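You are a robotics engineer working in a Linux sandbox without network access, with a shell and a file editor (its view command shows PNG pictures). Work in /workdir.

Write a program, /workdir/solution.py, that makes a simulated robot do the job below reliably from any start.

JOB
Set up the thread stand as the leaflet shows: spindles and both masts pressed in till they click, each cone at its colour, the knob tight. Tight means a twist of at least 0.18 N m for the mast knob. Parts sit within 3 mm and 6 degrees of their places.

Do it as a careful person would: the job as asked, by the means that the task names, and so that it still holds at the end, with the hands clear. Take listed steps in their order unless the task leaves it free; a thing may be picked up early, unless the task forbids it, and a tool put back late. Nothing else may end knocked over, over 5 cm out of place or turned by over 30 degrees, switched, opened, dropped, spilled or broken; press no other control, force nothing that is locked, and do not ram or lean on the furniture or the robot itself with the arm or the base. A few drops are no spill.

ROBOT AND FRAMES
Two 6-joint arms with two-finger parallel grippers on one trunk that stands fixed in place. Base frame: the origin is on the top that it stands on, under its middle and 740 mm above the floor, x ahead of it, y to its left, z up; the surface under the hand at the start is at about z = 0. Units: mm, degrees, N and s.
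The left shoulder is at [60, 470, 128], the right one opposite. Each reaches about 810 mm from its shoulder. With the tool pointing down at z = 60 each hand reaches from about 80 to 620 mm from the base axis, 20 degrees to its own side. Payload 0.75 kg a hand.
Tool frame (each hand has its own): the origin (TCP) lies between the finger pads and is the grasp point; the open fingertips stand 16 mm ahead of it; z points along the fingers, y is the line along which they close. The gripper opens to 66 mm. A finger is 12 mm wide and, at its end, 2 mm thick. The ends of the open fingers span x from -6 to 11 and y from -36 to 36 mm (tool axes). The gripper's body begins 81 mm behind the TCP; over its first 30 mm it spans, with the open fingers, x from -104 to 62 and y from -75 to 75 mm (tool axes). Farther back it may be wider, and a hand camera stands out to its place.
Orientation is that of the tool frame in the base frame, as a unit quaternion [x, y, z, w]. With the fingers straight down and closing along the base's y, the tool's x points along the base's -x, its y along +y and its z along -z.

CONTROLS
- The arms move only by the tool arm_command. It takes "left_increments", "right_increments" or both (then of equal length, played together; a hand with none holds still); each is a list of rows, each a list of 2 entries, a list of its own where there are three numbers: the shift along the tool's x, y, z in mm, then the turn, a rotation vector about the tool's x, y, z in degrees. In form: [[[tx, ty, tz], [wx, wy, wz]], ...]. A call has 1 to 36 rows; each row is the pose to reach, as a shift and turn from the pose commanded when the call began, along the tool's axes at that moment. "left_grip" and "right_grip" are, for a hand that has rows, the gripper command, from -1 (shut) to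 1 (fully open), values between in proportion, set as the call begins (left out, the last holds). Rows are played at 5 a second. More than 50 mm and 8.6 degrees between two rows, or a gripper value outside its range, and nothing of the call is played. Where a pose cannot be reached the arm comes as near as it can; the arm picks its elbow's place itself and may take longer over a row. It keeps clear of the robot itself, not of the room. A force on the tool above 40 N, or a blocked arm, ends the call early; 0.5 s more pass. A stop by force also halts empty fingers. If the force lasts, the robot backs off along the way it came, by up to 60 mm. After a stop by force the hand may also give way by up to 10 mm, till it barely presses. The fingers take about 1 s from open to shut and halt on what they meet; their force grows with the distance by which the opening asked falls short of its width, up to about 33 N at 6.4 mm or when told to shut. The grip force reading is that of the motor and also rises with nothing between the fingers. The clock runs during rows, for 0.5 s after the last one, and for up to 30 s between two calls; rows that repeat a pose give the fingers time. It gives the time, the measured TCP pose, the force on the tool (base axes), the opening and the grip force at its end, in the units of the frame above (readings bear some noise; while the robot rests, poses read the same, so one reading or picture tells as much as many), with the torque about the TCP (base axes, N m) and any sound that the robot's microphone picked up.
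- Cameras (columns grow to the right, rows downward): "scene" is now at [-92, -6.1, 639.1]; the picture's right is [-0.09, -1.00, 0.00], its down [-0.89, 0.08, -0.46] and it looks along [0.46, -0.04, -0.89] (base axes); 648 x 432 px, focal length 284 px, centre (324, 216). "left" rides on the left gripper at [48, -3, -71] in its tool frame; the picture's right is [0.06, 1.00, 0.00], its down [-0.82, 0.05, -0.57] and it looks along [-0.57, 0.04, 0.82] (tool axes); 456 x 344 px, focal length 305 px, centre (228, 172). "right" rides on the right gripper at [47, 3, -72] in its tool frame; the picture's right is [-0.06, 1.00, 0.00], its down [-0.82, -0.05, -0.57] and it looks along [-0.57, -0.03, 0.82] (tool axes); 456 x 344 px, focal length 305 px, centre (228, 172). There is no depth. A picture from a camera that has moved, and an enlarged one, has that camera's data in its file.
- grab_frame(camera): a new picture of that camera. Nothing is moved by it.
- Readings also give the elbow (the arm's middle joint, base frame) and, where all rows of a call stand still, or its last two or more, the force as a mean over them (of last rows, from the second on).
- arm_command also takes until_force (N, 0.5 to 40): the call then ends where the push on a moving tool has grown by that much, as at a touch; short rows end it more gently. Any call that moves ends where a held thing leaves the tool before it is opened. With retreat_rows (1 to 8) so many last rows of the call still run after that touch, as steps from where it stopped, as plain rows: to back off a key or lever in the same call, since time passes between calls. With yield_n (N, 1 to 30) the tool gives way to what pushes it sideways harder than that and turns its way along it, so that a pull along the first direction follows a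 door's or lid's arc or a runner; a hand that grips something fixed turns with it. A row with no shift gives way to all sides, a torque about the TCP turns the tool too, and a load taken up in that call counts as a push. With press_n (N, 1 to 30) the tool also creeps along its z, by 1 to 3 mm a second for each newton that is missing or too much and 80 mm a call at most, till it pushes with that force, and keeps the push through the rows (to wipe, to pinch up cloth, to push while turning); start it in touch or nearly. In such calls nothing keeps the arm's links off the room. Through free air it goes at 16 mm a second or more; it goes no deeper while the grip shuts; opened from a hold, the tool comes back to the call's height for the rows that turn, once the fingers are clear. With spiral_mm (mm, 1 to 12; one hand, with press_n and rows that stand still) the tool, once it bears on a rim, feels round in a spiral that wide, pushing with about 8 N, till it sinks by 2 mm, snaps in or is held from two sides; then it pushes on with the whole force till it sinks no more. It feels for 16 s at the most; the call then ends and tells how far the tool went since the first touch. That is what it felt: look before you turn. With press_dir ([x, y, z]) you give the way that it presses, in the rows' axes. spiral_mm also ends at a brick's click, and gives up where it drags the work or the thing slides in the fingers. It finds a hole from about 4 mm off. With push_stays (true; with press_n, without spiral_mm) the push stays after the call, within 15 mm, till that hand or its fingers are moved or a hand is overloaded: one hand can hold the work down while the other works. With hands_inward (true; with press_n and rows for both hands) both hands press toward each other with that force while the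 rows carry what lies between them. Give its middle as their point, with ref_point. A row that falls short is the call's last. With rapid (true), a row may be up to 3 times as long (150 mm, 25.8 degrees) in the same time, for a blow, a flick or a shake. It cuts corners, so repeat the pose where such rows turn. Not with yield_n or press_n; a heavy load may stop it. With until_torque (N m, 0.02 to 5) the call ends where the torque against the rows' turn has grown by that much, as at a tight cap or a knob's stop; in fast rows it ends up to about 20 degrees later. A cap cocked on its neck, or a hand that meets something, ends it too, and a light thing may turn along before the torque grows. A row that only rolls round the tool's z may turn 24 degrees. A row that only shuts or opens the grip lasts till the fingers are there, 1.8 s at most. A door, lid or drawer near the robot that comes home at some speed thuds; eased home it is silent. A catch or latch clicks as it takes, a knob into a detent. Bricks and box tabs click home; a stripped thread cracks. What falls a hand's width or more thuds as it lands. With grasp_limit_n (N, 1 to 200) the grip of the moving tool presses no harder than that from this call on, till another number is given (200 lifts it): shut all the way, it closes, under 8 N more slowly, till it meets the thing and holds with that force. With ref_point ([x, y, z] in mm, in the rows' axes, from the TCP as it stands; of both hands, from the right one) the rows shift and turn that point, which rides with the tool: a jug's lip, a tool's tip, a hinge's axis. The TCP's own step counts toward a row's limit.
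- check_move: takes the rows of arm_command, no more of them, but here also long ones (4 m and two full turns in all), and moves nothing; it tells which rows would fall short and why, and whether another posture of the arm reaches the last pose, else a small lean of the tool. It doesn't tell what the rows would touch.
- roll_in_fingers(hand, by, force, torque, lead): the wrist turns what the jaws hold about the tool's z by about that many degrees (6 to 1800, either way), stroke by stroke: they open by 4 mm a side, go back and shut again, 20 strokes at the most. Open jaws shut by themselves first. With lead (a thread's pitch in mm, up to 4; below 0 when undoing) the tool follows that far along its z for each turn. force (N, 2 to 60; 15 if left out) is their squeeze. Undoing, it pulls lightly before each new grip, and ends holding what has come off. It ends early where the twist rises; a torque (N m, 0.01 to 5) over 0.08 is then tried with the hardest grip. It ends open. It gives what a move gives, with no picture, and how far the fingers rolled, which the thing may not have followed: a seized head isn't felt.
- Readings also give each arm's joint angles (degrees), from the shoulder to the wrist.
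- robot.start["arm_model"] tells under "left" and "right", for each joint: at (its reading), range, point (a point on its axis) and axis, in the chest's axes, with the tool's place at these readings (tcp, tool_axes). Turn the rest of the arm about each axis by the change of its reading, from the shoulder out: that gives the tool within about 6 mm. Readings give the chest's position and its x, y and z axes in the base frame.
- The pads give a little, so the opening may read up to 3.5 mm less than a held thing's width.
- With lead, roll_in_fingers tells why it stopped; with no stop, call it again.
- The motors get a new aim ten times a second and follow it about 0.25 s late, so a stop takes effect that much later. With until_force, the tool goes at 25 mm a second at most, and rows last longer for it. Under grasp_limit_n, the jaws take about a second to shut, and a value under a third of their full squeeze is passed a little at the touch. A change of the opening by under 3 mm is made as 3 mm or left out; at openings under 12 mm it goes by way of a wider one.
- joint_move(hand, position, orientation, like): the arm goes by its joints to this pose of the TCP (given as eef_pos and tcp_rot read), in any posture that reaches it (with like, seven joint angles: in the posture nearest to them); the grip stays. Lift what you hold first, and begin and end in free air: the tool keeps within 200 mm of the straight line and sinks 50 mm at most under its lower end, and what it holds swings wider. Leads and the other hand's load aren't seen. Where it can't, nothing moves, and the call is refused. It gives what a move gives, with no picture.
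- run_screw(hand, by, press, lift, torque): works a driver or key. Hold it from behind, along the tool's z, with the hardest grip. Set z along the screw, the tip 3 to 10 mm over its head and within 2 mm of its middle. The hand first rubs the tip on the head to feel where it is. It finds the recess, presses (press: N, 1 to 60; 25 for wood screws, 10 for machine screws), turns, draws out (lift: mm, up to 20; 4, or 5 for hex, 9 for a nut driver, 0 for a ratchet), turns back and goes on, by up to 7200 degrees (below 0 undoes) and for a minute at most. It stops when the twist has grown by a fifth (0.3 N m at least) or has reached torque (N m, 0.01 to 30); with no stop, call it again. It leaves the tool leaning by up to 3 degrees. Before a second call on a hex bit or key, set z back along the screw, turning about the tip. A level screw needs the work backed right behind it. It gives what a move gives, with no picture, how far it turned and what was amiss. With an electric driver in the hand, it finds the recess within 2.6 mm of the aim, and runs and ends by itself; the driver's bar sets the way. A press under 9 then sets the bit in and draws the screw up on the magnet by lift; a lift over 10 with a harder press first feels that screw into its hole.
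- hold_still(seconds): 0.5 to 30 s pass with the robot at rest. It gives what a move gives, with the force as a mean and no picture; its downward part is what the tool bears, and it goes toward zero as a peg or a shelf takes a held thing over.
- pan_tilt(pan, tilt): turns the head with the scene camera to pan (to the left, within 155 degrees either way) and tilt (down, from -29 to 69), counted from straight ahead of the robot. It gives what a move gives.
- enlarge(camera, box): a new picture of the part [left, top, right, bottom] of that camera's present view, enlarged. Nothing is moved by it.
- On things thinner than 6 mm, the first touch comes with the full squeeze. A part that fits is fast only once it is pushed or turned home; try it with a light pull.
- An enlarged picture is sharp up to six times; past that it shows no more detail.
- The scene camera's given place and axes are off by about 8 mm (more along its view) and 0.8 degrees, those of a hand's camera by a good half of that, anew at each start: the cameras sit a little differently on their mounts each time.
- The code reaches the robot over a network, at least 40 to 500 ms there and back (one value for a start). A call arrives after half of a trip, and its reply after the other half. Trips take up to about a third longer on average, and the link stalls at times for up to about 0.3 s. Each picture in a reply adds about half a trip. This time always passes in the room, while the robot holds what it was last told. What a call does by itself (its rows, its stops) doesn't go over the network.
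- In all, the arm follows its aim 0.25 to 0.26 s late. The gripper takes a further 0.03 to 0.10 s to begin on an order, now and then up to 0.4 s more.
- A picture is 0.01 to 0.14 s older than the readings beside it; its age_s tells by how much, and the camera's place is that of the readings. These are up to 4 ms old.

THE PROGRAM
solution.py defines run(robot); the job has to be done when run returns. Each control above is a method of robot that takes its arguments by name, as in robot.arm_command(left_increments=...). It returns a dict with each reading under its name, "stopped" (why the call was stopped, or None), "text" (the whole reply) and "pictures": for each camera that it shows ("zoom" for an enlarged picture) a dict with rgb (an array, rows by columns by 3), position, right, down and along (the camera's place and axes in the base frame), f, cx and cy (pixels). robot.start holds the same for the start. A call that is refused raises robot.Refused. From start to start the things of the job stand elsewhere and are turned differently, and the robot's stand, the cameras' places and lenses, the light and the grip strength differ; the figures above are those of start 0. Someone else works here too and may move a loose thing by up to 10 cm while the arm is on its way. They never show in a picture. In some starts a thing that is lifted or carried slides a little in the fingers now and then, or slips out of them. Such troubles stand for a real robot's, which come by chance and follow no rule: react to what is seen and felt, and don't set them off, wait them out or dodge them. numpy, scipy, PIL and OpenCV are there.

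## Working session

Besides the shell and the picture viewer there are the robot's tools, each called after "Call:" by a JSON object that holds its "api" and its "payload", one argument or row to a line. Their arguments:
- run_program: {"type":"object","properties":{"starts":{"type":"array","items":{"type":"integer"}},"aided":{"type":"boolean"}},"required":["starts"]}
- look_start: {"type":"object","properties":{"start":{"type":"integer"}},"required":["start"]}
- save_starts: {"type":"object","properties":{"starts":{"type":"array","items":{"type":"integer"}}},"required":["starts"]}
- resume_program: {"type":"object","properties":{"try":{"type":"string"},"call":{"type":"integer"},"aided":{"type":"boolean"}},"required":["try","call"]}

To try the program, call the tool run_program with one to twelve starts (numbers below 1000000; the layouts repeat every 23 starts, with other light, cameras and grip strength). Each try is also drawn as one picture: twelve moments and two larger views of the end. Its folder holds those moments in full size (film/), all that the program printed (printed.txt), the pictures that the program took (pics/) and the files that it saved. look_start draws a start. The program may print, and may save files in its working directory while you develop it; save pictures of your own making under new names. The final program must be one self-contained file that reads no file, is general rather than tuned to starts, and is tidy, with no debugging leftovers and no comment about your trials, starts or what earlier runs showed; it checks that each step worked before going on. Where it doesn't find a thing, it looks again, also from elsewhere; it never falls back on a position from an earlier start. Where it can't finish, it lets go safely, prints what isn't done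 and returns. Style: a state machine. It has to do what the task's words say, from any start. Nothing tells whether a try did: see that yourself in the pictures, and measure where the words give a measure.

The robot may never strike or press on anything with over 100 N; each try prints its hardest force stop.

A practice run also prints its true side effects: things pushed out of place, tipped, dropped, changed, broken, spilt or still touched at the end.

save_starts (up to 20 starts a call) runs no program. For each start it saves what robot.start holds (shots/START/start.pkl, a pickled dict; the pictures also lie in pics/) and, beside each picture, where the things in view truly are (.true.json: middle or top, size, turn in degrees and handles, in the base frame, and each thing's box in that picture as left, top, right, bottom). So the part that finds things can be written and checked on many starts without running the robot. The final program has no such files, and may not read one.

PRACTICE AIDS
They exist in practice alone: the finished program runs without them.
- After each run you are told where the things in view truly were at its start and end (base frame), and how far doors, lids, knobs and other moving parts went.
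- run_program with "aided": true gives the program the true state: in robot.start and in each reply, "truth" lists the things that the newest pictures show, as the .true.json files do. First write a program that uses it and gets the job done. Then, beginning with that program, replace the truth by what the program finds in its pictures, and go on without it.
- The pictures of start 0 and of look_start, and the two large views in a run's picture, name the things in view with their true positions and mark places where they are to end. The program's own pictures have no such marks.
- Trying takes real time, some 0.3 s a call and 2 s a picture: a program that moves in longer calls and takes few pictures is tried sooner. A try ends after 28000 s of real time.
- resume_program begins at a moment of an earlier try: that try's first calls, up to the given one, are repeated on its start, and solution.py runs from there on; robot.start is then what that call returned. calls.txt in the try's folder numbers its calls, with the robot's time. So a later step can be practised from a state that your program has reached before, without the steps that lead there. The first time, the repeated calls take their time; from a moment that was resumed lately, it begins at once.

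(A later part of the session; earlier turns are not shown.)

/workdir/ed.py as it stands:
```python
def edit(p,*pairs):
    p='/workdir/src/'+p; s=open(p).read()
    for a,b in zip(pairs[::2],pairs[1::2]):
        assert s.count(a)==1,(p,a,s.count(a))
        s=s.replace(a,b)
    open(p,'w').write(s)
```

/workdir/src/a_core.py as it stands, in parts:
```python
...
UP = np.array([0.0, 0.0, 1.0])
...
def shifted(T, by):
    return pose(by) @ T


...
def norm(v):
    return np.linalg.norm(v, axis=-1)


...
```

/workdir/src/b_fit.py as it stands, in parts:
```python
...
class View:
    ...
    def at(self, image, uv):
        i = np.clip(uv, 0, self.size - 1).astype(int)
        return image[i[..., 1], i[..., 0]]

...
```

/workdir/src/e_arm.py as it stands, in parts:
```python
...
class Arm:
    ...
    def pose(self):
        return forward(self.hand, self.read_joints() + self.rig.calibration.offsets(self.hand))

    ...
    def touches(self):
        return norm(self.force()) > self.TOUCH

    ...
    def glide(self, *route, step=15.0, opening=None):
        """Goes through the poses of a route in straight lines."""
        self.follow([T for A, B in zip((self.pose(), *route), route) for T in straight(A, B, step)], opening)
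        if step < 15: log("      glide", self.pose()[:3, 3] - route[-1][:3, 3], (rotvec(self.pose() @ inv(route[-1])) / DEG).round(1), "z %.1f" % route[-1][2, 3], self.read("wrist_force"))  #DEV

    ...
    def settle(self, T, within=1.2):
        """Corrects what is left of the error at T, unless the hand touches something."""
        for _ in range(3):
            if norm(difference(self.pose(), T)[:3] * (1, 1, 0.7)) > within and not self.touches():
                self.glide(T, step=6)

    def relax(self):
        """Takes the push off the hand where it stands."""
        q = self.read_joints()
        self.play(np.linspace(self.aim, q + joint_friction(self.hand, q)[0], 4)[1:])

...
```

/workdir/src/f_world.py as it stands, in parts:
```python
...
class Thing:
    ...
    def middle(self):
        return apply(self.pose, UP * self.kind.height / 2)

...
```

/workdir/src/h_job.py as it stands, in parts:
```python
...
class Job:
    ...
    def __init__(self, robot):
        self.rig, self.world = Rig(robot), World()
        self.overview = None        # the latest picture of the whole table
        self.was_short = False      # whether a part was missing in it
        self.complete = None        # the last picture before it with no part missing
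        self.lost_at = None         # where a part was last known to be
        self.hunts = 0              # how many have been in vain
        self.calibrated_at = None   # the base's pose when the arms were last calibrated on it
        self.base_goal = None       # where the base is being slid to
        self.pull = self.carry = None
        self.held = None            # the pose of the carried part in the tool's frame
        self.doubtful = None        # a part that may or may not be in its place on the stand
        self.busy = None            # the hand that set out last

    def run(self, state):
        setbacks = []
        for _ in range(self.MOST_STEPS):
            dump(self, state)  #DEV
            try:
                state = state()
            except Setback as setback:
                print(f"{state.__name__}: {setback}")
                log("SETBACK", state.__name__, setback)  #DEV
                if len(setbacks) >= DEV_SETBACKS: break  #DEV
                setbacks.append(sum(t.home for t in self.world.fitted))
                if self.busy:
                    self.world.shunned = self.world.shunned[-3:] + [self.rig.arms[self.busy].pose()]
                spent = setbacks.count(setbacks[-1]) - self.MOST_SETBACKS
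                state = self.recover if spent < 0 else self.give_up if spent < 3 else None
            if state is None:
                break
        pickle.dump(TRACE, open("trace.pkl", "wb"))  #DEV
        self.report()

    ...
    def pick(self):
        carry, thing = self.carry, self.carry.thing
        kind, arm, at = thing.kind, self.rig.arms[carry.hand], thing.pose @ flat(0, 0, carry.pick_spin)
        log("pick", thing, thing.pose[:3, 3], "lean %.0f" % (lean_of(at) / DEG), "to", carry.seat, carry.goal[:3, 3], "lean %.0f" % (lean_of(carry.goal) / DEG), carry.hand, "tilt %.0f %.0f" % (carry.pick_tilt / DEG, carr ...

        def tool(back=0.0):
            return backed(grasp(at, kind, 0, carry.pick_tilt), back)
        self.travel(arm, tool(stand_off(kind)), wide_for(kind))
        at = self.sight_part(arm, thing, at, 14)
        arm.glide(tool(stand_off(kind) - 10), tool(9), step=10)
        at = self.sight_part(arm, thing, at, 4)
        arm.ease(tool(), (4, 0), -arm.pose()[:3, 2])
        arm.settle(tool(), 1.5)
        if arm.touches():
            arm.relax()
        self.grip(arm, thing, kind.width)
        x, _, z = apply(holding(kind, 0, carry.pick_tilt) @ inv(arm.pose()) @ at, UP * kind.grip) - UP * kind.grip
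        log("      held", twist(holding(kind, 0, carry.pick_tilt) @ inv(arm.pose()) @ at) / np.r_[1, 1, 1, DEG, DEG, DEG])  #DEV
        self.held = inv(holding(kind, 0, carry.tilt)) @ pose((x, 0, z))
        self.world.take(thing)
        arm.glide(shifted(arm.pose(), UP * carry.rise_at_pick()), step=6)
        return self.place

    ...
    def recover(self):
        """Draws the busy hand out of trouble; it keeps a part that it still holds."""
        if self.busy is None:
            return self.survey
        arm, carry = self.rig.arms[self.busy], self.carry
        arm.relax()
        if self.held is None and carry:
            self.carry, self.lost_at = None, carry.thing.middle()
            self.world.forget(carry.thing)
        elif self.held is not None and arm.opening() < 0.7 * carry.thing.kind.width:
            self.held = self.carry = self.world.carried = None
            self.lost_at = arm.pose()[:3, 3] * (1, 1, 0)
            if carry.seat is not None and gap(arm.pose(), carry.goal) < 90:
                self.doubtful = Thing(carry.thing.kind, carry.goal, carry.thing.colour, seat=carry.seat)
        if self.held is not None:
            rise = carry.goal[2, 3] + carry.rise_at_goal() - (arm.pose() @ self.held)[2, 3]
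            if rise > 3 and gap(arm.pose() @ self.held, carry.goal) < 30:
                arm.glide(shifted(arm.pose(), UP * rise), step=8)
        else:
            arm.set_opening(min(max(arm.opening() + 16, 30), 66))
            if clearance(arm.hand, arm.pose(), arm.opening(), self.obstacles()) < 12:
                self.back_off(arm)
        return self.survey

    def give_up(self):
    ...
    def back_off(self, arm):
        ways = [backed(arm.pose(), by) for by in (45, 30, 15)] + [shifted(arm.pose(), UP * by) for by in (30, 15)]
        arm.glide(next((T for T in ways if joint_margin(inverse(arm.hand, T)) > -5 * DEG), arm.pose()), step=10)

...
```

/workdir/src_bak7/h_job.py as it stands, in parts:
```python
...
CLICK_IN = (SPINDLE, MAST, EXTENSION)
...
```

```bash
cd /workdir && cat src/g_plan.py
```

```text
# ---------------------------------------------------------------- planning hand moves

WALL_ROOM = 85.0                   # the upper arm's corner keeps this far from a wall
SHOULDER_ROOM = 116.0               # the controller keeps the hand this far from its shoulder
PARK = {"left": tool_down((330, 440, 300), -10 * DEG), "right": tool_down((300, -450, 290), 10 * DEG)}
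CRUISE = 135.0                      # long ways are taken at a height that clears any loose part
HEADINGS = np.arange(24) * 15 * DEG
TILTS = np.array([0, 10, 20, -15, 30, -30, 40, -40, 50]) * DEG


def clearance(hand, T, opening, obstacles, load=None):
    """How near the arm comes to anything with its tool at T; far below zero if it cannot be there."""
    q = inverse(hand, T)
    if joint_margin(q) < 0:
        return -100.0
    corner, elbow, wrist, _ = links(hand, q)
    if obstacles.wall_distance[cells(corner)] < WALL_ROOM:
        return -100.0
    points = apply(T, hand_points(round(opening)))
    if load is not None:
        points = np.vstack([points, apply(T, load)])
    forearm = obstacles.clearance(np.linspace(elbow, wrist, 10), 90) - 38
    rail = apply(T, skin(RAIL))
    shoulder = (norm(rail[:, :2] - SHOULDER[hand][:2]) + np.maximum(rail[:, 2] - 200, 0)).min() - SHOULDER_ROOM
    table = min(3 * points[:, 2].min() + 4, points[:len(PALM), 2].min() + 1)
    return min(obstacles.clearance(points), forearm, shoulder, table)


def strain(hand, T):
    """A cost for joints near the ends of their ranges."""
    room = joint_room(inverse(hand, T)) / DEG
    return float(np.sum(np.maximum(1 - room / (20, 10, 30, 40, 20, 50, 12), 0) ** 2 * (1, 1, 3, 1, 1, 1, 2)))


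def find_route(hand, A, B, opening, obstacles, load=None, margin=16.0):
    """Poses to pass through from A to B that keep clear of everything; a load stays upright."""
    ends = [(T, clearance(hand, T, opening, obstacles, load)) for T in (A, B)]

    def needed(T):
        return min(margin, *[start - 1.5 + 0.15 * norm(T[:3, 3] - end[:3, 3]) for end, start in ends])

    def passable(P, Q):
        poses = between(P, Q, np.linspace(0, 1, int(effort(P, Q) / 16) + 2))
        joints = [inverse(hand, T) for T in poses]
        if any(q is None for q in joints) or np.abs(np.diff(joints, axis=0)).max() > 25 * DEG:
            return False
        order = np.argsort(np.arange(len(poses)) * 0.618 % 1)[::-1]
        return all(clearance(hand, poses[i], opening, obstacles, load) >= needed(poses[i]) for i in order)

    def ways_up(T):
        ways = [shifted(T, UP * rise) for rise in (20, 45, 80, 130, 190)]
        return [T] + list(itertools.takewhile(lambda P: passable(T, P), ways))

    def cost(ends):
        lowest = [apply(T, [TIPS] if load is None else load)[:, 2].min() for T in ends]
        return length([A, *ends, B]) + min(gap(A, B), 300) / 100 * np.maximum(CRUISE - np.array(lowest), 0).sum()

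    starts, goals = ways_up(A), ways_up(B)
    for P, Q in sorted(itertools.product(starts, goals), key=cost):
        if passable(P, Q):
            return [P] * (P is not A) + [Q] + [B] * (Q is not B)
    random = np.random.default_rng(0)
    trees = [[[A, P] for P in starts[-2:]], [[B, Q] for Q in goals[-2:]]]
    for attempt in range(400):
        middle = between(A, B, [random.uniform()])[0]
        scatter = min(40 + 2 * attempt, 160)
        R = rot_z(random.uniform(-np.pi, np.pi) * min(0.2 + attempt / 40, 1)) @ middle[:3, :3]
        if load is None and attempt % 2:
            R = tool_down((0, 0, 0), heading_of(pose(R=R)))[:3, :3]
        via = pose([*(middle[:2, 3] + random.normal(0, scatter, 2)), random.uniform(150, 370)], R)
        if clearance(hand, via, opening, obstacles, load) < margin:
            continue
        joined = []
        for tree in trees:
            nearest = sorted(tree, key=lambda way: length(way + [via]))[:4]
            joined.append(next((way for way in nearest if passable(way[-1], via)), None))
            if joined[-1]:
                tree.append(joined[-1] + [via])
        if all(joined):
            return joined[0][1:] + [via] + joined[1][::-1]
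    raise Setback(f"the {hand} hand found no clear way")


def length(poses):
    return sum(effort(P, Q) for P, Q in zip(poses, poses[1:]))


def holding(kind, spin, tilt):
    """The tool's pose in a part's frame when it holds the part."""
    T = tool_down((0, 0, 0), spin, tilt)
    return shifted(T, UP * kind.grip - apply(T, PAD))


def grasp(P, kind, spin, tilt):
    """The tool's pose on a part at P, drawn back as far as the fingertips need to clear the table."""
    T = P @ holding(kind, spin, tilt)
    lowest = apply(T, finger_points(0, 1, back=16))[:, 2].min()
    return backed(T, max(1 - lowest, 0) / max(-T[2, 2], 0.5))


def wide_for(kind):
    return min(kind.width + 20, 64)


def backed(T, by):
    """The tool drawn back along its own axis."""
    return T @ pose((0, 0, -by))


def stand_off(kind):
    """How far the hand stays back from a part to look at it."""
    return kind.height - kind.grip + 28


def best_spin(hand, kind, P, tilt, rise, obstacles, extra=None):
    """The best way round to hold a part at P, open, back off and be higher by rise; (cost, spin)."""
    best = (np.inf, None)
    if norm(P[:2, 3] - SHOULDER[hand][:2]) > 605 + 200 * abs(np.sin(tilt)):
        return best
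    for spin in np.arange(kind.sides) * 2 * np.pi / kind.sides if kind.sides else HEADINGS:
        T = P @ holding(kind, spin, tilt)
        if abs(T[2, 1]) > 0.15 or T[2, 2] > -0.4:
            continue
        T = grasp(P, kind, spin, tilt)
        poses = [T, backed(T, stand_off(kind)), shifted(T, UP * rise)]
        if min(joint_margin(inverse(hand, S)) for S in poses) < 2 * DEG:
            continue
        cost = max(strain(hand, S) for S in poses) + obstacles.dislike(T) + (extra(T) if extra else 0)
        if cost < best[0]:
            room = min(clearance(hand, S, wide_for(kind), obstacles) for S in poses)
            cost += max(1 - room / 20, 0) ** 2 * 3 if room > 4 else np.inf
            best = min(best, (cost, spin), key=lambda b: b[0])
    return best


@dataclass
class Carry:
    """One hand takes a thing and sets it down at goal: on the stand at seat, in the rack, or on the table."""

    thing: Thing
    goal: np.ndarray
    seat: float
    hand: str
    tilt: float
    cost: float = 0.0
    pick_tilt: float = 0.0
    pick_spin: float = 0.0
    place_spin: float = 0.0
    slot: tuple = None
    tries: int = 0

    def depth(self):
        """How far the part sinks into its place."""
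        kind = self.thing.kind
        return RACK.height - self.slot[2] if self.slot else 0 if self.seat is None else kind.entry - kind.seat

    def rise_at_pick(self):
        return 35 if self.thing.pose[2, 3] > 2 else 20

    def rise_at_goal(self):
        """How far above its place the part waits for a last look."""
        return self.depth() + (24 if self.goal[2, 3] < 100 else 14)

    def plan_placing(self, obstacles):
        cost, self.place_spin = best_spin(self.hand, self.thing.kind, self.goal, self.tilt, self.rise_at_goal(), obstacles)
        self.cost += cost
        return cost < np.inf


def tilts_for(thing, goal):
    """How the hand may be tilted on a part as it sets it down and as it takes it: (tilt, cost, tilt).

    The table leaves room to turn a fallen part by little over a right angle; it drops the rest of the way.
    """
    if is_upright(thing.pose):
        low, high = thing.kind.tilts
        return [(tilt, (tilt / (30 * DEG)) ** 2, tilt) for tilt in TILTS if low - 1e-6 < tilt < high + 1e-6]
    before, after = lean_of(thing.pose), lean_of(goal)
    mean, rest = (before + after) / 2, max(before - after - 94 * DEG, 0) / 2
    return [(side * (mean + more - rest), (more / (25 * DEG)) ** 2, side * (mean + more + rest))
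            for more in np.array([0, 4, -4, 8, -8, 20, -20, 35, -35]) * DEG for side in (1, -1) if rest < 11 * DEG]


def plan_carry(thing, goal, seat, obstacles):
    """The best way for one hand to carry a thing to goal; None if there is none."""
    kind, best = thing.kind, None
    for tilts, hand in itertools.product(tilts_for(thing, goal), HANDS):
        carry = Carry(thing, goal, seat, hand, *tilts)
        plan_picking = functools.partial(best_spin, hand, kind, thing.pose, carry.pick_tilt, carry.rise_at_pick(), obstacles)
        if (best and best.cost < carry.cost) or not (is_upright(thing.pose) or plan_picking()[0] < np.inf):
            continue
        if not carry.plan_placing(obstacles):
            continue
        roll = inverse(hand, grasp(goal, kind, carry.place_spin, carry.tilt))[5]
        cost, carry.pick_spin = plan_picking(lambda T: 0.05 * abs(inverse(hand, T)[5] - roll))
        carry.cost += cost
        if carry.cost < (best.cost if best else np.inf):
            best = carry
    return best


def plan_press(point, obstacles, preferred):
    """The best hand and tool pose to press straight down on a point with the fingertips."""
    options = []
    for hand, tilt, heading in itertools.product(HANDS, TILTS[:3], HEADINGS):
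        T = tool_down((0, 0, 0), heading, tilt)
        T = shifted(T, point - apply(T, TIPS))
        above = shifted(T, UP * 14)
        if joint_margin(inverse(hand, above)) > 2 * DEG and joint_margin(inverse(hand, T)) > 2 * DEG:
            out = T[:2, 3] - SHOULDER[hand][:2]
            askew = abs(wrap(heading - np.arctan2(out[1], out[0])))
            cost = strain(hand, above) + (tilt / (20 * DEG)) ** 2 + 0.2 * askew + (hand != preferred)
            cost += obstacles.dislike(T)
            options.append((cost, hand, T))
    for _, hand, T in sorted(options, key=lambda option: option[0]):
        if clearance(hand, T, 20, obstacles) > 7:
            return hand, T
    raise Setback("no hand can press there")


def plan_inspection(thing, obstacles):
    """Hands and tool poses from which to look at a part, the best first and no two alike."""
    options, chosen = [], []
    for hand, tilt, heading in itertools.product(HANDS, TILTS[:7], HEADINGS[::2]):
        T = backed(thing.pose @ holding(thing.kind, heading, tilt), stand_off(thing.kind))
        if joint_margin(inverse(hand, T)) > 2 * DEG:
            options.append((strain(hand, T) + (tilt / (20 * DEG)) ** 2, hand, T))
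    for _, hand, T in sorted(options, key=lambda option: option[0]):
        if len(chosen) < 2 and all(effort(T, S) > 200 for _, S in chosen) and clearance(hand, T, 66, obstacles) > 12:
            chosen.append((hand, T))
    return chosen


def plan_looks(hand, targets, obstacles, count, margin, distances=(210, 330)):
    """Tool poses, as unlike each other as may be, from which the hand's camera sees the targets."""
    random, options = np.random.default_rng(1), []
    for _ in range(400):
        T = tool_down((0, 0, 0), random.uniform(-np.pi, np.pi), random.uniform(-20, 35) * DEG)
        sight = np.array([48, 0, -71]) + np.array([-0.42, 0, 0.91]) * random.uniform(*distances)
        T = shifted(T, targets[random.integers(len(targets))] - apply(T, sight))
        q = inverse(hand, T)
        if joint_margin(q) > 10 * DEG and abs(q[5]) < 125 * DEG and clearance(hand, T, 66, obstacles) > margin:
            options.append((q, T))
    if not options:
        return []
    joints = np.array([q for q, _ in options]) * (2, 1, 1, 1, 1, 0.5)
    chosen = [norm(joints - joints.mean(0)).argmin()]
    while len(chosen) < min(count, len(options)):
        chosen.append(np.min([norm(joints - joints[i]) for i in chosen], 0).argmax())
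    return [options[i][1] for i in chosen[:1] + sorted(chosen[1:], key=lambda i: joints[i, 5])]


# ---------------------------------------------------------------- planning the job

def seats_for(kind):
    return list(SEATS.values()) if kind in ORDER[:3] else [0.0]


def seated(kind, base, seat):
    return base @ pose((seat, 0, kind.seat))


def obstacles_when(world, thing, base):
    """The obstacles there will be when it is this part's turn, with the base at this pose."""
    turn_of = ORDER.index(thing.kind)
    fitted = [Thing(kind, seated(kind, base, seat)) for kind in ORDER[:turn_of] for seat in seats_for(kind)]
    fitted += [Thing(t.kind, seated(t.kind, base, t.seat)) for t in world.fitted if t.kind is thing.kind]
    waiting = [t for t in world.racked() + world.loose if ORDER.index(t.kind) >= turn_of and not t.same(thing)]
    return fitted + [Thing(BASE, base), world.rack], waiting


def can_be_fitted(world, thing, at, base):
    """Whether one hand will be able to take a part from at straight to its place."""
    stand, waiting = obstacles_when(world, thing, base)
    seat = max(free_seats(world, thing), key=lambda x: norm(apply(base, (x, 0, 0)) - SHOULDER["right"]))
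    obstacles = Obstacles(stand + waiting, world.wall_distance)
    carry = plan_carry(Thing(thing.kind, at), seated(thing.kind, base, seat), seat, obstacles)
    return carry is not None and carry.cost < 5


def spots_for(world, thing, keep_out):
    """Poses on the bare table with room for a part all round."""
    blocked = ~(world.bare | footprint(thing.pose, thing.kind.solids, 30))
    blocked = distance_to(distance_to(~blocked) > 5) <= 5
    blocked |= keep_out | (world.wall_distance < 40) | (GRID[..., 0] < 10) | (np.abs(GRID[..., 1]) > 540)
    for other in [MOUNTS] + world.things():
        if not other.same(thing):
            blocked |= footprint(other.pose, other.kind.solids, 8)
    room = distance_to(blocked)
    _, _, half_x, half_y, radius = thing.kind.solids[0][:5]
    points = GRID[::5, ::5].reshape(-1, 2)
    spine = np.linspace(-half_x, half_x, 21)[:, None] if thing.kind is BAR else np.zeros((1, 1))
    for yaw in np.arange(0, 180, 15) * DEG if thing.kind.sides else (0.0,):
        spare = room[cells(points[:, None] + spine * rot_z(yaw)[:2, 0])].min(1) - 1.3 * half_y - radius
        for point, extra in zip(points[spare > 10], spare[spare > 10]):
            yield flat(*point, yaw), extra


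def plan_set_aside(world, thing, base, keep_out, only_useful=False):
    """A carry to a spot on the table from which the part can be fitted when its turn comes."""
    seat = SEATS[thing.colour] if thing.kind is CONE else 0.0
    stand = Thing(BASE, base)
    takers = [hand for hand in HANDS if norm(apply(base, (seat, 0, 0))[:2] - SHOULDER[hand][:2]) < 590] or HANDS
    givers = [hand for hand in HANDS if norm(thing.pose[:2, 3] - SHOULDER[hand][:2]) < 660] or HANDS

    def cost(spot):
        T, spare = spot
        reach = {hand: norm(T[:2, 3] - SHOULDER[hand][:2]) for hand in HANDS}
        far = sum(min(max(reach[hand] - 500, 280 - reach[hand], 0) for hand in hands) for hands in (givers, takers))
        return (far / 40 + max(35 - spare, 0) / 12 + gap(T, thing.pose) / 400
                + max(elbow_room(thing.kind) + 15 - distance_from_row(stand.pose, T), 0) / 8)

    obstacles, spots, fallback = world.obstacles(thing), sorted(spots_for(world, thing, keep_out), key=cost), None
    for T in unlike([T for T, _ in spots], 40):
        carry = plan_carry(thing, T, None, obstacles)
        if carry and carry.cost < (5 if is_upright(thing.pose) else 8):
            if can_be_fitted(world, thing, T, base):
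                return carry
            fallback = fallback or carry
    if not fallback and not is_upright(thing.pose):
        return plan_turning(thing, unlike([T for T, spare in spots if spare > thing.kind.height / 2 + 5], 10), obstacles)
    return None if only_useful else fallback


def unlike(poses, count):
    """The first few poses, leaving out those that are much like one before."""
    chosen = []
    for T in poses:
        if len(chosen) < count and all(gap(T, S) + 100 * abs(wrap(yaw_of(T) - yaw_of(S), np.pi)) > 35 for S in chosen):
            chosen.append(T)
    return chosen


def plan_turning(thing, spots, obstacles):
    """A carry that lays a fallen part on its side in such a way that a hand can stand it up."""
    options = []
    for T in spots:
        for yaw in HEADINGS[::3]:
            goal = flat(*T[:2, 3], yaw) @ thing.kind.lying
            first = plan_carry(thing, goal, None, obstacles)
            second = first and plan_carry(Thing(thing.kind, goal), T, None, obstacles)
            options += [(first.cost + 2 * second.cost, first)] if second else []
        if len(options) > 4:
            break
    return min(options, key=lambda option: option[0], default=(0, None))[1]


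def plan_putting_down(world, carry):
    """A carry that gets the part in hand back into the rack or onto the table."""
    thing = carry.thing
    slots = [slot for slot in RACK_SLOTS if slot[0] is thing.kind and slot not in world.slots]
    goals = [(world.rack.pose @ pose((x, 0, z)), (kind, x, z)) for kind, x, z in slots]
    spots = sorted(spots_for(world, thing, False), key=lambda s: gap(s[0], thing.pose) + 8 * max(35 - s[1], 0))
    goals += [(T if is_upright(carry.goal) else T @ thing.kind.lying, None) for T, _ in spots[:400:8]]
    obstacles = world.obstacles()
    for goal, slot in goals:
        down = Carry(thing, goal, None, carry.hand, carry.tilt, slot=slot)
        if down.plan_placing(obstacles):
            return down
    raise Setback(f"there is no room to put the {thing} down")


def distance_from_row(base, T):
    return outside(block(145, 0, 0, 0), apply(inv(base), T[:3, 3]))


def elbow_room(kind):
    """How far a loose part has to be from the row of seats for the hand to get at it."""
    return {BAR: 100, KNOB: 90, CONE: 85}.get(kind, 75)


# ---------------------------------------------------------------- planning where the base goes

GYRATION = 170.0    # how the base's friction resists turning, against sliding
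DETOURS = [(1, 0), (1, -25 * DEG), (1, 25 * DEG), (0.5, 0), (0.6, -50 * DEG), (0.6, 50 * DEG)]


def pulled(base, seat, to, steps):
    """The poses that the base passes through when the seat at one end is pulled straight to a point."""
    poses = [base]
    step = (to - apply(base, (seat, 0, 0))[:2]) / steps
    for _ in range(steps):
        lever = poses[-1][:2, 1] * seat / GYRATION
        slide = np.linalg.solve(np.eye(2) + np.outer(lever, lever), step)
        poses.append(flat(*(poses[-1][:2, 3] + slide), yaw_of(poses[-1]) + lever @ slide / GYRATION))
    return poses


@dataclass
class Pull:
    """A hand grips an end seat of the base, its fingers one behind the other, and slides it."""

    hand: str
    grip: np.ndarray    # the tool's pose in the base's frame
    poses: list         # the base's poses on the way


def plan_pull(base, seat, to, obstacles):
    way = to - apply(base, (seat, 0, 0))[:2]
    poses = pulled(base, seat, to, int(norm(way) / 12) + 1)
    if min(obstacles.fixed.clearance(apply(B, skin(BASE.solids[0]))) for B in poses[1:]) < obstacles.gap:
        return None
    options = []
    for hand, side, tilt in itertools.product(HANDS, (-1, 1), (0, 15 * DEG)):
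        T = tool_down((0, 0, 0), np.arctan2(way[1], way[0]) + side * np.pi / 2 - yaw_of(poses[len(poses) // 2]), tilt)
        grip = shifted(T, (seat, 0, SEAT_TOP - 0.5) - apply(T, PAD))
        tools = [backed(poses[0] @ grip, 45), poses[0] @ grip, poses[-1] @ grip, backed(poses[-1] @ grip, 30)]
        if min(joint_margin(inverse(hand, S)) for S in tools) > 6 * DEG:
            options.append((max(strain(hand, S) for S in tools) + 4 * tilt, hand, grip))
    for _, hand, grip in sorted(options, key=lambda option: option[0]):
        if min(clearance(hand, B @ grip, 66, obstacles.tall) for B in poses[::-2] + poses[:1]) > 8:
            return Pull(hand, grip, poses)
    return None


def workable(base, slack=0.0):
    """Whether the right hand can turn the knob and reach every seat with the base here."""
    reach = norm(apply(base, [(x, 0, 0) for x in (0, -145, 145)])[:, :2] - SHOULDER["right"][:2])
    return (reach[0] < 444 + slack and reach[1:].max() < 582 + slack and norm(base[:2, 3]) > 195 - slack
            and apply(base, skin(BASE.solids[0], 200.0))[:, 0].min() > 10 - slack)


def plan_pulls(base, goal, obstacles):
    """Pulls at the two ends in turn that bring the base near goal; None if they don't."""
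    pulls = []
    for _ in range(6):
        errors = {seat: apply(goal, (seat, 0, 0))[:2] - apply(base, (seat, 0, 0))[:2] for seat in (-145.0, 145.0)}
        if max(map(norm, errors.values())) < 25 and workable(base, 6):
            return pulls
        pull = None
        for seat, (share, veer) in itertools.product(sorted(errors, key=lambda x: -norm(errors[x])), DETOURS):
            way = rot_z(veer)[:2, :2] @ errors[seat]
            way *= share * min(1, 130 / (abs(way @ base[:2, 1]) + 1), 200 / (norm(way) + 1))
            if not pull and norm(way) > (8 if (share, veer) == DETOURS[0] else 35):
                pull = plan_pull(base, seat, apply(base, (seat, 0, 0))[:2] + way, obstacles)
        if not pull:
            return None
        pulls.append(pull)
        base = pull.poses[-1]
    return None


class Move:
    """A plan to bring the base to goal: the pulls, and the loose parts that are in the way."""

    def __init__(self, world, goal):
        self.goal, self.cost = goal, np.inf
        self.fixed = Obstacles([world.rack], world.wall_distance)
        self.tall = Obstacles([world.rack, *world.racked()], world.wall_distance)
        self.gap = min(14, self.fixed.clearance(apply(world.base.pose, skin(BASE.solids[0]))) - 2)
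        self.pulls = plan_pulls(world.base.pose, goal, self)
        if self.pulls is None:
            return
        self.poses = [B for pull in self.pulls for B in pull.poses[1:]]
        self.end = self.poses[-1] if self.poses else world.base.pose
        self.in_the_way = [t for t in world.loose if self.is_hindered_by(t, world)]
        self.cost = (sum(0.4 + length(pull.poses) / 400 for pull in self.pulls) + len(self.in_the_way)
                     + working_cost(self.end[None])[0])

    def is_hindered_by(self, thing, world):
        if not self.pulls:
            return False
        points = apply(thing.pose, skin(thing.kind.solids[0]))
        nearest = [outside(BASE.solids[0], apply(inv(B), points)).min() for B in [world.base.pose] + self.poses]
        if min(nearest[1:]) < min(15, nearest[0] - 2) or distance_from_row(self.end, thing.pose) < elbow_room(thing.kind):
            return True
        alone = Obstacles([thing], world.wall_distance)
        return thing.kind.height > 50 and any(
            clearance(pull.hand, B @ pull.grip, 66, alone) < 8 for pull in self.pulls for B in pull.poses[::2])

    def swept(self):
        return np.any([footprint(B, BASE.solids[:1], 12) for B in self.poses], 0)


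def working_cost(bases):
    """For each pose of the base, a cost for the long reaches and hand-overs that it needs."""
    seats = bases[:, None, :2, 3] + np.array(list(SEATS.values()))[:, None] * bases[:, None, :2, 0]
    left, right = (norm(seats - SHOULDER[hand][:2]) for hand in HANDS)
    near_pole = np.maximum(170 - norm(seats).min(1), 0) / 50
    return np.clip((left - 540) / 110, 0, 1).sum(1) * 0.7 + (np.maximum(right - 530, 0) / 70).sum(1) + near_pole


def plan_move(world):
    """The cheapest Move to a pose where the arms can do the whole job."""
    now = world.base.pose
    goals = np.array([flat(*(SHOULDER["right"][:2] + reach * rot_z(bearing)[:2, 0]), yaw_of(now) + turned)
                      for reach in (440, 425, 410) for bearing in np.arange(40, 82, 2) * DEG
                      for turned in np.arange(-70, 71, 5) * DEG])
    goals = goals[[workable(goal) for goal in goals]]

    def nearest(thing):
        points = apply(thing.pose, skin(thing.kind.solids[0], 20.0))
        return outside(BASE.solids[0], (points - goals[:, None, :3, 3]) @ goals[:, :3, :3]).min(1)
    ends = np.array([(-145, 0, 0, 1), (145, 0, 0, 1)]).T
    costs = working_cost(goals) + norm(((goals - now) @ ends).transpose(0, 2, 1)).sum(1) / 250
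    costs += sum(nearest(thing) < 20 for thing in world.loose)
    costs[(nearest(world.rack) < 20) | (nearest(MOUNTS) < 20)] = np.inf
    moves = []
    for i in np.argsort(costs)[:np.isfinite(costs).sum()]:
        move = Move(world, goals[i])
        moves += [move] if move.pulls is not None else []
        if len(moves) == 40:
            break
    if not moves:
        raise Setback("there is no way to slide the base within reach")
    return min(moves, key=lambda move: move.cost)


# ---------------------------------------------------------------- what to do next

def due(world):
    """The kind of part that the leaflet has next; None once all are fitted."""
    return next((kind for kind in ORDER if sum(t.kind is kind for t in world.fitted) < len(seats_for(kind))), None)


def free_seats(world, thing):
    taken = [t.seat for t in world.fitted if t.kind is thing.kind]
    seats = [SEATS[thing.colour]] if thing.kind is CONE else seats_for(thing.kind)
    return [seat for seat in seats if seat not in taken]


def plan_fitting(world, things):
    """A carry that fits one of these parts, or else stands it where it can be fitted from, or clears its surroundings."""
    base, options = world.base.pose, []
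    for thing in things:
        shoulder = SHOULDER["left" if thing.pose[1, 3] > 100 else "right"]
        reach, seat = max((norm((apply(base, (x, 0, 0)) - shoulder)[:2]), x) for x in free_seats(world, thing))
        rank = (not thing.is_astray(), -round(reach), thing.slot[1] if thing.slot else gap(thing.pose, base))
        options.append((rank, seat, thing))
    for limit, (_, seat, thing) in itertools.product((5, np.inf), sorted(options, key=lambda option: option[0])):
        if is_upright(thing.pose):
            carry = plan_carry(thing, seated(thing.kind, base, seat), seat, world.obstacles(thing))
            if carry and carry.cost < limit:
                return carry
        only_useful = limit < np.inf and is_upright(thing.pose)
        if thing.slot is None and (carry := plan_set_aside(world, thing, base, False, only_useful)):
            return carry
    for thing in things:
        around = footprint(thing.pose, thing.kind.solids, 100)
        for other in sorted(world.loose, key=lambda t: gap(t.pose, thing.pose)):
            if other is not thing and (around & footprint(other.pose, other.kind.solids, 0)).any():
                if carry := plan_set_aside(world, other, base, around):
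                    return carry
    raise Setback(f"no hand can get the {things[0]} to its place")
```

```bash
cd /workdir && cat src/b_fit.py; cat exp/d2.py; cat build.py
```

```text
# ---------------------------------------------------------------- fitting outlines to pictures

# What tells a thing's side of an edge from the other side, as weights on log R, G, B.
BRIGHT = np.ones(3) / 3
DARK = -BRIGHT
GREY = np.array([0.55, -1.95, 1.4])     # against the table's green and the rack's wood, lit or in shadow
BLACK = GREY + 0.4 * DARK
SHINY = GREY + 0.7 * BRIGHT
RED = np.array([0.7, -0.7, 0.0])
ANY = np.zeros(3)

# Log red and log blue over green, less those of the table.
TABLE_CHROMA = np.float32([-0.24, -0.12])
COLOURS = {"table": (0, 0), "white": (0.2, 0.08), "black": (0.2, 0.08), "wood": (0.5, -0.2), "red": (1.0, 0.1),
           "orange": (0.8, -0.36), "teal": (-0.5, 0.17), "purple": (0.53, 0.7), "yellow": (0.3, -0.8)}
NEAREST_COLOUR = np.argmin([norm(np.dstack(np.mgrid[-64:64, -64:64]) / 50 - c) for c in COLOURS.values()], 0)


class View:
    """A picture, with the pose that its camera reported and the pose that it really had.

    cover holds for each pixel the height below which something else hides what is there.
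    """

    def __init__(self, picture, camera):
        self.camera, self.rgb, self.f = camera, picture["rgb"], picture["f"]
        u, _, vt = np.linalg.svd(np.array([picture[k] for k in ("right", "down", "along")]).T)
        self.reported = self.pose = pose(picture["position"], u @ vt)
        self.centre = np.array([picture["cx"], picture["cy"]])
        self.size = np.array(self.rgb.shape[1::-1])
        self.cover = np.full(self.rgb.shape[:2], -np.inf, "f4")
        self.blurred = {}

    def soft(self, sigma):
        if sigma not in self.blurred:
            self.blurred[sigma] = np.log(cv2.GaussianBlur(self.rgb.astype("f4"), (0, 0), sigma) + 30)
        return self.blurred[sigma]

    def pixels(self, in_camera):
        return in_camera[..., :2] / np.maximum(in_camera[..., 2:], 1) * self.f + self.centre

    def project(self, points):
        return self.pixels(apply(inv(self.pose), points))

    def rays(self, uv):
        xy = (np.asarray(uv, float) - self.centre) / self.f
        return np.concatenate([xy, np.ones_like(xy[..., :1])], -1) @ self.pose[:3, :3].T

    def on_plane(self, uv, z):
        """The points at height z that these pixels show."""
        rays = self.rays(uv)
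        return self.pose[:3, 3] + rays * (z - self.pose[2, 3]) / np.minimum(rays[..., 2:], -1e-3)

    def at(self, image, uv):
        i = np.clip(uv, 0, self.size - 1).astype(int)
        return image[i[..., 1], i[..., 0]]

    def sees(self, uv, z):
        return ((uv > 3) & (uv < self.size - 3)).all(-1) & (z > self.at(self.cover, uv))

    def hide(self, points, top=np.inf, margin=2.5):
        """Covers what lies behind a convex body with these corners, up to the height top."""
        c = apply(inv(self.pose), points)
        c = c[c[:, 2] > 15]
        if len(c) > 2:
            hull, mask = cv2.convexHull(self.pixels(c).astype("i4")), np.zeros(self.cover.shape, "u1")
            cv2.fillConvexPoly(mask, hull, 1)
            cv2.polylines(mask, [hull], True, 1, int(2 * margin * self.f / np.median(c[:, 2])) + 2)
            v, u = np.nonzero(mask)
            rays, middle = self.rays(np.c_[u, v]), points[:, :2].mean(0)
            away = max(norm(middle - self.pose[:2, 3]) - norm(points[:, :2] - middle).max(), 0)
            met = self.pose[2, 3] + away * rays[:, 2] / (norm(rays[:, :2]) + 1e-9)
            self.cover[v, u] = np.maximum(self.cover[v, u], np.minimum(met, top))

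    def news(self, earlier=None):
        """The pixels near uncovered edges, but for those that an earlier view from the same place has too."""
        busy = self.cover == -np.inf
        for image in (self.soft(1.5), self.soft(1.5) - (earlier.soft(1.5) if earlier else 0)):
            slope = norm(np.dstack(np.gradient(image, axis=(0, 1))))
            busy &= slope > 3.5 * np.median(slope)
        return cv2.dilate((cv2.blur(busy.astype("f4"), (11, 11)) > 0.25).astype("u1"), np.ones((9, 9))) > 0

    def sample(self, uv, sigma):
        return sample(self.soft(sigma), uv)

    def colours(self):
        """For each pixel, its place in COLOURS, judged against the table's green."""
        light = np.log(cv2.GaussianBlur(self.rgb.astype("f4"), (0, 0), 1.2) + 10)
        chroma = light[..., ::2] - light[..., 1:2]
        green = (chroma.mean(-1) < -0.12) & (np.abs(chroma[..., 0] - chroma[..., 1]) < 0.3)
        chroma -= np.median(chroma[green], 0) if green.sum() > 500 else TABLE_CHROMA
        steps = np.clip(chroma * 50 + 64.5, 0, 127).astype("u1")
        colours = NEAREST_COLOUR[steps[..., 0], steps[..., 1]]
        table, level = (colours == 0).astype("f4"), light.mean(-1)
        near = [cv2.blur(cv2.blur(a, (121, 121)), (121, 121)) for a in (level * table, table)]
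        around = (near[0] + 0.01 * np.median(level)) / (near[1] + 0.01)
        colours[(colours == 1) & (level < around - 0.25)] = 2
        colours[(colours == 0) & (level < around - 0.55)] = 2
        return colours

    def shows(self, colour, points):
        """Which of these points are in view, and which of those have this colour."""
        c = apply(inv(self.pose), points)
        uv = self.pixels(c)
        seen = self.sees(uv, np.asarray(points)[..., 2]) & (c[..., 2] > 20)
        return seen, seen & (self.at(self.colours, uv) == list(COLOURS).index(colour))


def sample(image, uv):
    points = (uv - 0.5).astype("f4").reshape(-1, 2)
    padded = np.pad(points, ((0, 256 - len(points) % 256), (0, 0))).reshape(-1, 256, 2)
    values = cv2.remap(image, padded, None, cv2.INTER_LINEAR, borderMode=cv2.BORDER_REPLICATE)
    return values.reshape((-1,) + image.shape[2:])[:len(points)].reshape(uv.shape[:-1] + image.shape[2:])


class Outline:
    """Points on the edges of a thing that can be seen from eye, in the thing's frame, as is up."""

    def __init__(self, eye, up):
        self.eye, self.up, self.rows = eye, up, []

    def add(self, points, along, outward, contrast, shown=True):
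        rows = np.hstack(np.broadcast_arrays(points, along, outward, contrast))
        self.rows.append(rows[np.broadcast_to(shown, len(rows))])

    def line(self, a, b, outward, contrast, n):
        a, b = np.array(a, float), np.array(b, float)
        steps = (np.arange(n)[:, None] + 0.7) / (n + 0.4)
        self.add(a + (b - a) * steps, (b - a) / norm(b - a), outward, contrast)

    def ring(self, centre, radius, contrast, n, facing=(-2, 2)):
        """A level circle, as far as its cosine towards the eye lies within facing."""
        a = np.arange(n) * 2 * np.pi / n
        out = np.c_[np.cos(a), np.sin(a), np.zeros(n)]
        points = np.add(centre, radius * out)
        cosine = ((self.eye - points) * out).sum(1) / norm(self.eye - points)
        self.add(points, np.cross(UP, out), out, contrast, (cosine > facing[0]) & (cosine < facing[1]))

    def flanks(self, r0, z0, r1, z1, contrast, n):
        """The two silhouette lines of a cone round the z axis."""
        cosine = (r0 + (r1 - r0) / (z1 - z0) * (self.eye[2] - z0)) / (norm(self.eye[:2]) + 1e-9)
        if abs(cosine) < 0.95:
            for side in (-1, 1):
                out = rot_z(np.arctan2(self.eye[1], self.eye[0]) + side * np.arccos(cosine))[:, 0]
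                self.line(out * r0 + UP * z0, out * r1 + UP * z1, out, contrast, n)

    def rectangle(self, centre, half, contrast, spacing, near=True, far=True):
        """A level rectangle; near and far choose the sides that face the eye or face away."""
        for axis, side in itertools.product((0, 1), (-1, 1)):
            out, along = np.eye(3)[axis] * side, np.eye(3)[1 - axis] * half[1 - axis]
            middle = np.add(centre, out * half[axis])
            if near if (self.eye - middle) @ out > 0 else far:
                n = max(3, round(2 * half[1 - axis] / spacing))
                self.line(middle - along, middle + along, out, contrast, n)

    def post(self, half, z0, z1, contrast, n):
        """The two silhouette edges of an upright square bar."""
        for sx, sy in itertools.product((-1, 1), (-1, 1)):
            if (self.eye[0] * sx > half) != (self.eye[1] * sy > half):
                out = np.array([sx, sy, 0.0])
                self.line(out * half + UP * z0, out * half + UP * z1, out, contrast, n)

    def silhouette(self, sections, contrast, spacing):
        """The border of a body that runs through these rings of corners, seen from any side."""
        ahead = sections.mean((0, 1)) - self.eye
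        axes = np.linalg.svd(ahead[None])[2][1:].T

        def seen(points):
            return ((points - self.eye) @ axes / ((points - self.eye) @ ahead)[:, None] * (ahead @ ahead)).astype("f4")
        hulls = [corners[cv2.convexHull(seen(corners), returnPoints=False)[:, 0]]
                 for corners in np.concatenate([sections[:-1], sections[1:]], 1)]
        borders = [seen(hull) for hull in hulls]
        for hull, border in zip(hulls, borders):
            ends = np.cumsum(norm(np.roll(border, -1, 0) - border))
            steps = np.arange(spacing / 2, ends[-1], spacing)
            i = np.searchsorted(ends, steps)
            along = (np.roll(hull, -1, 0) - hull)[i]
            points = hull[i] + along * (1 - (ends[i] - steps) / np.diff(ends, prepend=0)[i])[:, None]
            out = np.cross(along, points - self.eye)
            out *= (np.sign((out * (points - hull.mean(0))).sum(1)) / norm(out))[:, None]
            free = [all(cv2.pointPolygonTest(b, p, False) < 0 for b in borders) for p in seen(points + 0.7 * out).tolist()]
            self.add(points, along / norm(along)[:, None], out, contrast, np.array(free, bool))


def outline_in(view, shape, T):
    """A shape's edge points at pose T that the view shows: points, pixels, normals, contrasts."""
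    M = inv(view.pose) @ T
    outline = Outline(inv(M)[:3, 3], T[2, :3])
    shape(outline)
    points, along, out, contrast = np.split(np.vstack(outline.rows), 4, axis=1)
    in_camera = apply(M, points)
    uv = view.pixels(in_camera)
    normal = (view.pixels(apply(M, points + 0.1 * along)) - uv)[:, ::-1] * [1, -1]
    normal /= norm(normal)[:, None] + 1e-9
    normal *= np.where(((view.pixels(apply(M, points + 0.1 * out)) - uv) * normal).sum(1) < 0, -1, 1)[:, None]
    shown = view.sees(uv, apply(T, points)[:, 2]) & (in_camera[:, 2] > 20)
    return points[shown], uv[shown], normal[shown], contrast[shown]


def edge_strength(step, contrast):
    return np.where(contrast.any(-1), (step * contrast).sum(-1), 0.58 * norm(step))


def nearest_edges(view, uv, normal, contrast, reach):
    """How far along each normal the best edge lies, in pixels, and how strong it is."""
    step = 1.0 if reach <= 6 else 2.0 if reach <= 16 else 3.0
    t = np.arange(-np.ceil(reach / step) - 2, np.ceil(reach / step) + 3) * step
    across = (normal[:, ::-1] * [1, -1])[:, None, None] * (np.array([-1.5, 0, 1.5]) * step)[:, None]
    profile = view.sample(uv[:, None, None] + normal[:, None, None] * t[:, None, None] + across, 0.7 * step).mean(2)
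    s = edge_strength(profile[:, :-2] - profile[:, 2:], contrast[:, None])
    middle, t = s[:, 1:-1], t[2:-2]
    peak = (middle >= s[:, :-2]) & (middle > s[:, 2:]) & (middle > 0)
    i = np.arange(len(uv))
    j = np.argmax(np.where(peak, np.sqrt(np.abs(middle)) * np.exp(-0.5 * (t / reach) ** 2), -1), 1)
    a, b, c = s[i, j], s[i, j + 1], s[i, j + 2]
    offset = t[j] + step * np.clip(0.5 * (a - c) / np.minimum(a - 2 * b + c, -1e-9), -0.5, 0.5)
    return offset, np.where(peak[i, j], b, 0)


class Fit:
    """A shape's pose fitted to the edges in some views, starting from a guess.

    quality is the share of the outline in view that was found, faint edges counting less,
    count the number of points found, and information the inverse covariance of the pose.
    """

    def __init__(self, views, shape, guess, spread, reaches=(12, 8, 5, 3, 2, 2), faint=0.03):
        self.pose, self.quality, self.count, self.information = guess, 0.0, 0, np.zeros((6, 6))
        moved = np.zeros(6)
        for reach in reaches:
            rows = np.vstack([self.measure(view, shape, reach) for view in views])
            shown = len(rows)
            rows = rows[rows[:, 7] > faint]
            if len(rows) < 6:
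                self.quality, self.count = 0.0, 0
                return
            J, offset, trust = rows[:, :6] @ spread, rows[:, 6], np.minimum(rows[:, 7] / (4 * faint), 1)
            step = np.zeros(6)
            for scale in np.maximum(reach / np.array([2, 3, 4, 5]), 0.5):
                weight = trust / (1 + ((offset - J @ step) / scale) ** 2) ** 2 / (2 * scale) ** 2
                step = np.linalg.solve(J.T @ (J * weight[:, None]) + np.eye(6), J.T @ (weight * offset) - moved)
            moved += step
            self.pose = self.pose @ nudge(spread @ step)
            found = np.abs(offset - J @ step) < 0.6 * max(reach, 2)
            self.count, self.quality = int(found.sum()), np.sqrt(trust[found]).sum() / shown
            self.information = rows[:, :6].T @ (rows[:, :6] * weight[:, None])

    def measure(self, view, shape, reach):
        points, uv, normal, contrast = outline_in(view, shape, self.pose)
        if not len(points):
            return np.zeros((0, 8))
        M = inv(view.pose) @ self.pose
        c = apply(M, points)
        g = np.c_[normal, -(normal * c[:, :2]).sum(1) / c[:, 2]] * view.f / c[:, 2:] @ M[:3, :3]
        return np.c_[g, np.cross(points, g), np.transpose(nearest_edges(view, uv, normal, contrast, reach))]


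def spread(shift, rise=0.0, lean=0.0, yaw=0.0, pivot=0.0):
    """How far a pose may be off in its own axes, leaning about a point at height pivot."""
    modes = np.diag(np.r_[np.broadcast_to(shift, 2), rise, np.broadcast_to(lean, 2), yaw].astype(float))
    modes[:3, 3:] = np.cross(UP * pivot, modes[3:, 3:].T).T
    return modes


def search(view, shape, T, spans, about=None, step=3.0, count=1, cap=0.25):
    """The poses near T at which a shape's outline meets the most edges, with their scores.

    spans tells how far it may be shifted along and turned about the axes of the frame about.
    """
    about = T if about is None else about
    outline = outline_in(view, shape, T)
    points, uv, normal, contrast = (column[::len(column) // 130 + 1] for column in outline)
    if len(uv) < 8:
        return [(T, -1.0)]
    local, to_camera = apply(inv(about) @ T, points), inv(view.pose) @ about
    travels = np.array([np.median(norm(view.pixels(apply(to_camera @ nudge(x), local)) - uv)) for x in np.diag(spans)])
    while np.prod(2 * np.round(travels / step) + 1) > 12000:
        step *= 1.15
    steps = [np.arange(-n, n + 1) / max(n, 1) for n in np.round(travels / step)]
    nudges = np.array(list(itertools.product(*steps))) * spans
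    moved = local @ Rotation.from_rotvec(-nudges[:, 3:]).as_matrix() + nudges[:, None, :3]
    at, half, sigma = view.pixels(apply(to_camera, moved)), normal * step * 0.8, round(0.7 * step, 1)
    strength = edge_strength(view.sample(at - half, sigma) - view.sample(at + half, sigma), contrast)
    scores = (np.clip(strength, -cap / 3, cap) * view.sees(at, apply(T, points)[:, 2])).mean(1) / cap
    best = []
    for _ in range(count):
        i = scores.argmax()
        best.append((about @ nudge(nudges[i]) @ inv(about) @ T, scores[i]))
        scores[np.abs(((at - at[i]) * normal).sum(-1)).mean(1) < 1.5 * step] = -1
    return best


def locate(view, shape, guess, spans, loose, about=None):
    """The best fit of a shape, tried at the guess and at the likeliest poses within spans of it."""
    starts = [guess] + [T for T, _ in search(view, shape, guess, spans, about, count=4)]
    fits = [Fit([view], shape, T, loose, reaches=(6, 4, 3, 2, 2)) for T in starts]
    expected = 0.7 * len(outline_in(view, shape, guess)[0])
    for fit in fits:
        fit.quality *= min(1, (len(outline_in(view, shape, fit.pose)[0]) + 1) / (expected + 1))
    return max(fits, key=lambda fit: fit.quality - 0.002 * effort(fit.pose, guess))


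DEV_SETBACKS = 14
def _inject(robot):
    seed = int(abs(robot.start["right_eef_pos"][0] * 10 + robot.start["left_eef_pos"][1] * 1000))
    random = np.random.default_rng(seed)
    todo = [[SPINDLE, CONE, EXTENSION], [HOLDER, MAST, KNOB]][random.integers(2)]
    skip = {k: int(random.integers(len(seats_for(k)))) for k in todo}
    log("WILL DROP", [(k.name, n) for k, n in skip.items()])
    plain = Job.travel
    def travel(self, arm, T, opening=None, parking=False, margin=16.0):
        if self.held is None or arm.hand != self.carry.hand or self.carry.thing.kind not in skip:
            return plain(self, arm, T, opening, parking, margin)
        kind = self.carry.thing.kind
        skip[kind] -= 1
        if skip[kind] >= 0:
            return plain(self, arm, T, opening, parking, margin)
        del skip[kind]
        self.park(next(other for other in self.rig.arms.values() if other is not arm))
        load = apply(self.held, kind.skin); self.busy = arm.hand
        route = find_route(arm.hand, arm.pose(), T, arm.opening(), self.obstacles(), load, margin)
        poses = [S for A, B in zip((arm.pose(), *route), route) for S in straight(A, B, 28)]
        far = [i for i, S in enumerate(poses) if gap(S, poses[0]) > 30 and gap(S, T) > 70] or [len(poses) // 2]
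        i = far[random.integers(len(far))]
        arm.follow(poses[:i + 1])
        S = poses[i]
        for _ in range(20):
            R = S @ pose(R=turn(np.r_[rot_z(random.uniform(0, 6.28))[:2, 0], 0] * 28 * DEG))
            if joint_margin(inverse(arm.hand, R)) > 3 * DEG and clearance(arm.hand, R, 66, self.obstacles(), load) > 10:
                arm.glide(R); break
        arm.set_opening(wide_for(kind))
        log("DROPPED", self.carry.thing, "at", arm.pose()[:3, 3])
        arm.glide(S); arm.set_opening(0)
        raise Setback("injected drop")
    Job.travel = travel


def run(robot):
    if resume(robot): return
    _inject(robot)
    job = Job(robot)
    job.run(job.begin)
"""build.py [exp/main.py ...] [--final] : concatenates src modules (+ experiment) into solution.py"""
import sys,glob
final='--final' in sys.argv
files=sorted(glob.glob('/workdir/src/[a-z]_*.py'))+[a for a in sys.argv[1:] if not a.startswith('--')]
text=''.join(open(f).read() for f in files)
if final: text=''.join(l for l in text.splitlines(True) if '#DEV' not in l)
compile(text,'solution.py','exec')
open('/workdir/solution.py','w').write(text); print(len(text.splitlines()),'lines')
```

```bash
cd /workdir && cp -r src src_bak11 && cat ed.py && cat > /tmp/e1.py <<'EOF'
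import sys; sys.path.insert(0,'/workdir')
from ed import edit
# 1 touch down
edit('e_arm.py','''    def relax(self):
''','''    def feel_down(self, most):
        """Goes down in short hops until the hand touches something."""
        start = self.pose()
        for depth in np.arange(2, most + 1, 2):
            if not self.touches():
                self.glide(shifted(start, -UP * depth), step=6)

    def relax(self):
''')
edit('h_job.py','''        arm.settle(tool(), 1.5)
        if arm.touches():
''','''        arm.settle(tool(), 1.5)
        if kind in CLICK_IN and at[2, 2] < 0.5 and thing.middle()[2] < 12:
            arm.feel_down(6)    # a thin rod lying on the table is held well only with the fingertips right down
        if arm.touches():
''')
# 7 dead zone
edit('g_plan.py','''start - 1.5 + 0.15 * norm(T[:3, 3] - end[:3, 3]) for end, start in ends])''',
 '''start - 1.5 + 0.15 * max(norm((T - end)[:3, 3]) - 25 * (start < 4), 0) for end, start in ends])''')
edit('h_job.py','''                spent = setbacks.count(setbacks[-1]) - self.MOST_SETBACKS
                state = self.recover if spent < 0 else self.give_up if spent < 3 else None
''','''                spent = setbacks.count(setbacks[-1]) - self.MOST_SETBACKS
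                self.hopeless, state = self.hopeless or spent >= 0, self.recover if spent < 3 else None
''')
edit('h_job.py','''        self.busy = None            # the hand that set out last
''','''        self.busy = None            # the hand that set out last
        self.hopeless = False       # whether there have been too many setbacks to go on
''')
edit('h_job.py','''        if self.busy is None:
            return self.survey
        arm, carry''','''        if self.busy is None:
            return self.finish if self.hopeless else self.survey
        arm, carry''')
edit('h_job.py','''                self.back_off(arm)
        return self.survey
''','''                self.back_off(arm)
        return self.give_up if self.hopeless else self.survey
''')
EOF
python3 /tmp/e1.py && python3 build.py && ls runs | tail -20 && cat sb.py t_st.py
```

```text
def edit(p,*pairs):
    p='/workdir/src/'+p; s=open(p).read()
    for a,b in zip(pairs[::2],pairs[1::2]):
        assert s.count(a)==1,(p,a,s.count(a))
        s=s.replace(a,b)
    open(p,'w').write(s)
2488 lines
033_start3
033_start5
033_start7
033_start8
033_start9
034_start0
034_start13
034_start9
035_start14
035_start15
035_start19
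035_start2
035_start3
035_start9
036_start0
036_start1
036_start4
036_start5
036_start6
036_start7
"""sb.py RUN [after] : the setbacks of a run, with what follows them"""
import sys,re
L=open(f'runs/{sys.argv[1]}/log.txt').read().split('\n'); after=int(sys.argv[2]) if len(sys.argv)>2 else 14
skip=('   seen','      glide','      press','      opening','calibration','      haul','      roll')
L=[l for l in L if not l.startswith(skip) and not re.match(r'== #\d+ (choose|survey|recover)',l) and 'calib q' not in l]
keep=set()
for i,l in enumerate(L):
    if l.startswith(('SETBACK','DROPPED')): keep|=set(range(i-2,i+after))
last=-1
for i in sorted(keep):
    if 0<=i<len(L):
        if i!=last+1: print('...')
        print(L[i][:150]); last=i
from off import *
from off import _U
def state(run,n=None):
    fs=sorted(glob.glob(f'/workdir/runs/{run}/st/*.pkl')); f=fs[-1] if n is None else f'/workdir/runs/{run}/st/{n:04d}.pkl'
    name,d,cal,aims,n=_U(open(f,'rb')).load(); return name,d,cal,aims
def why(hand,T,opening,w,load=None):
    q=inverse(hand,T); out={'joint':None if q is None else (joint_room(q)/DEG).round().tolist()}
    if q is None: return out
    P=apply(T,hand_points(round(opening)))
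    for t in [MOUNTS]+w.things():
        c=Obstacles([t],w.wall_distance).clearance(P) if t is not MOUNTS else Obstacles([],w.wall_distance).clearance(P)
        if c<20: out[str(t)+str(t.pose[:2,3].round())]=round(float(c),1)
    out['all']=round(float(clearance(hand,T,opening,w.obstacles())),1); return out
```

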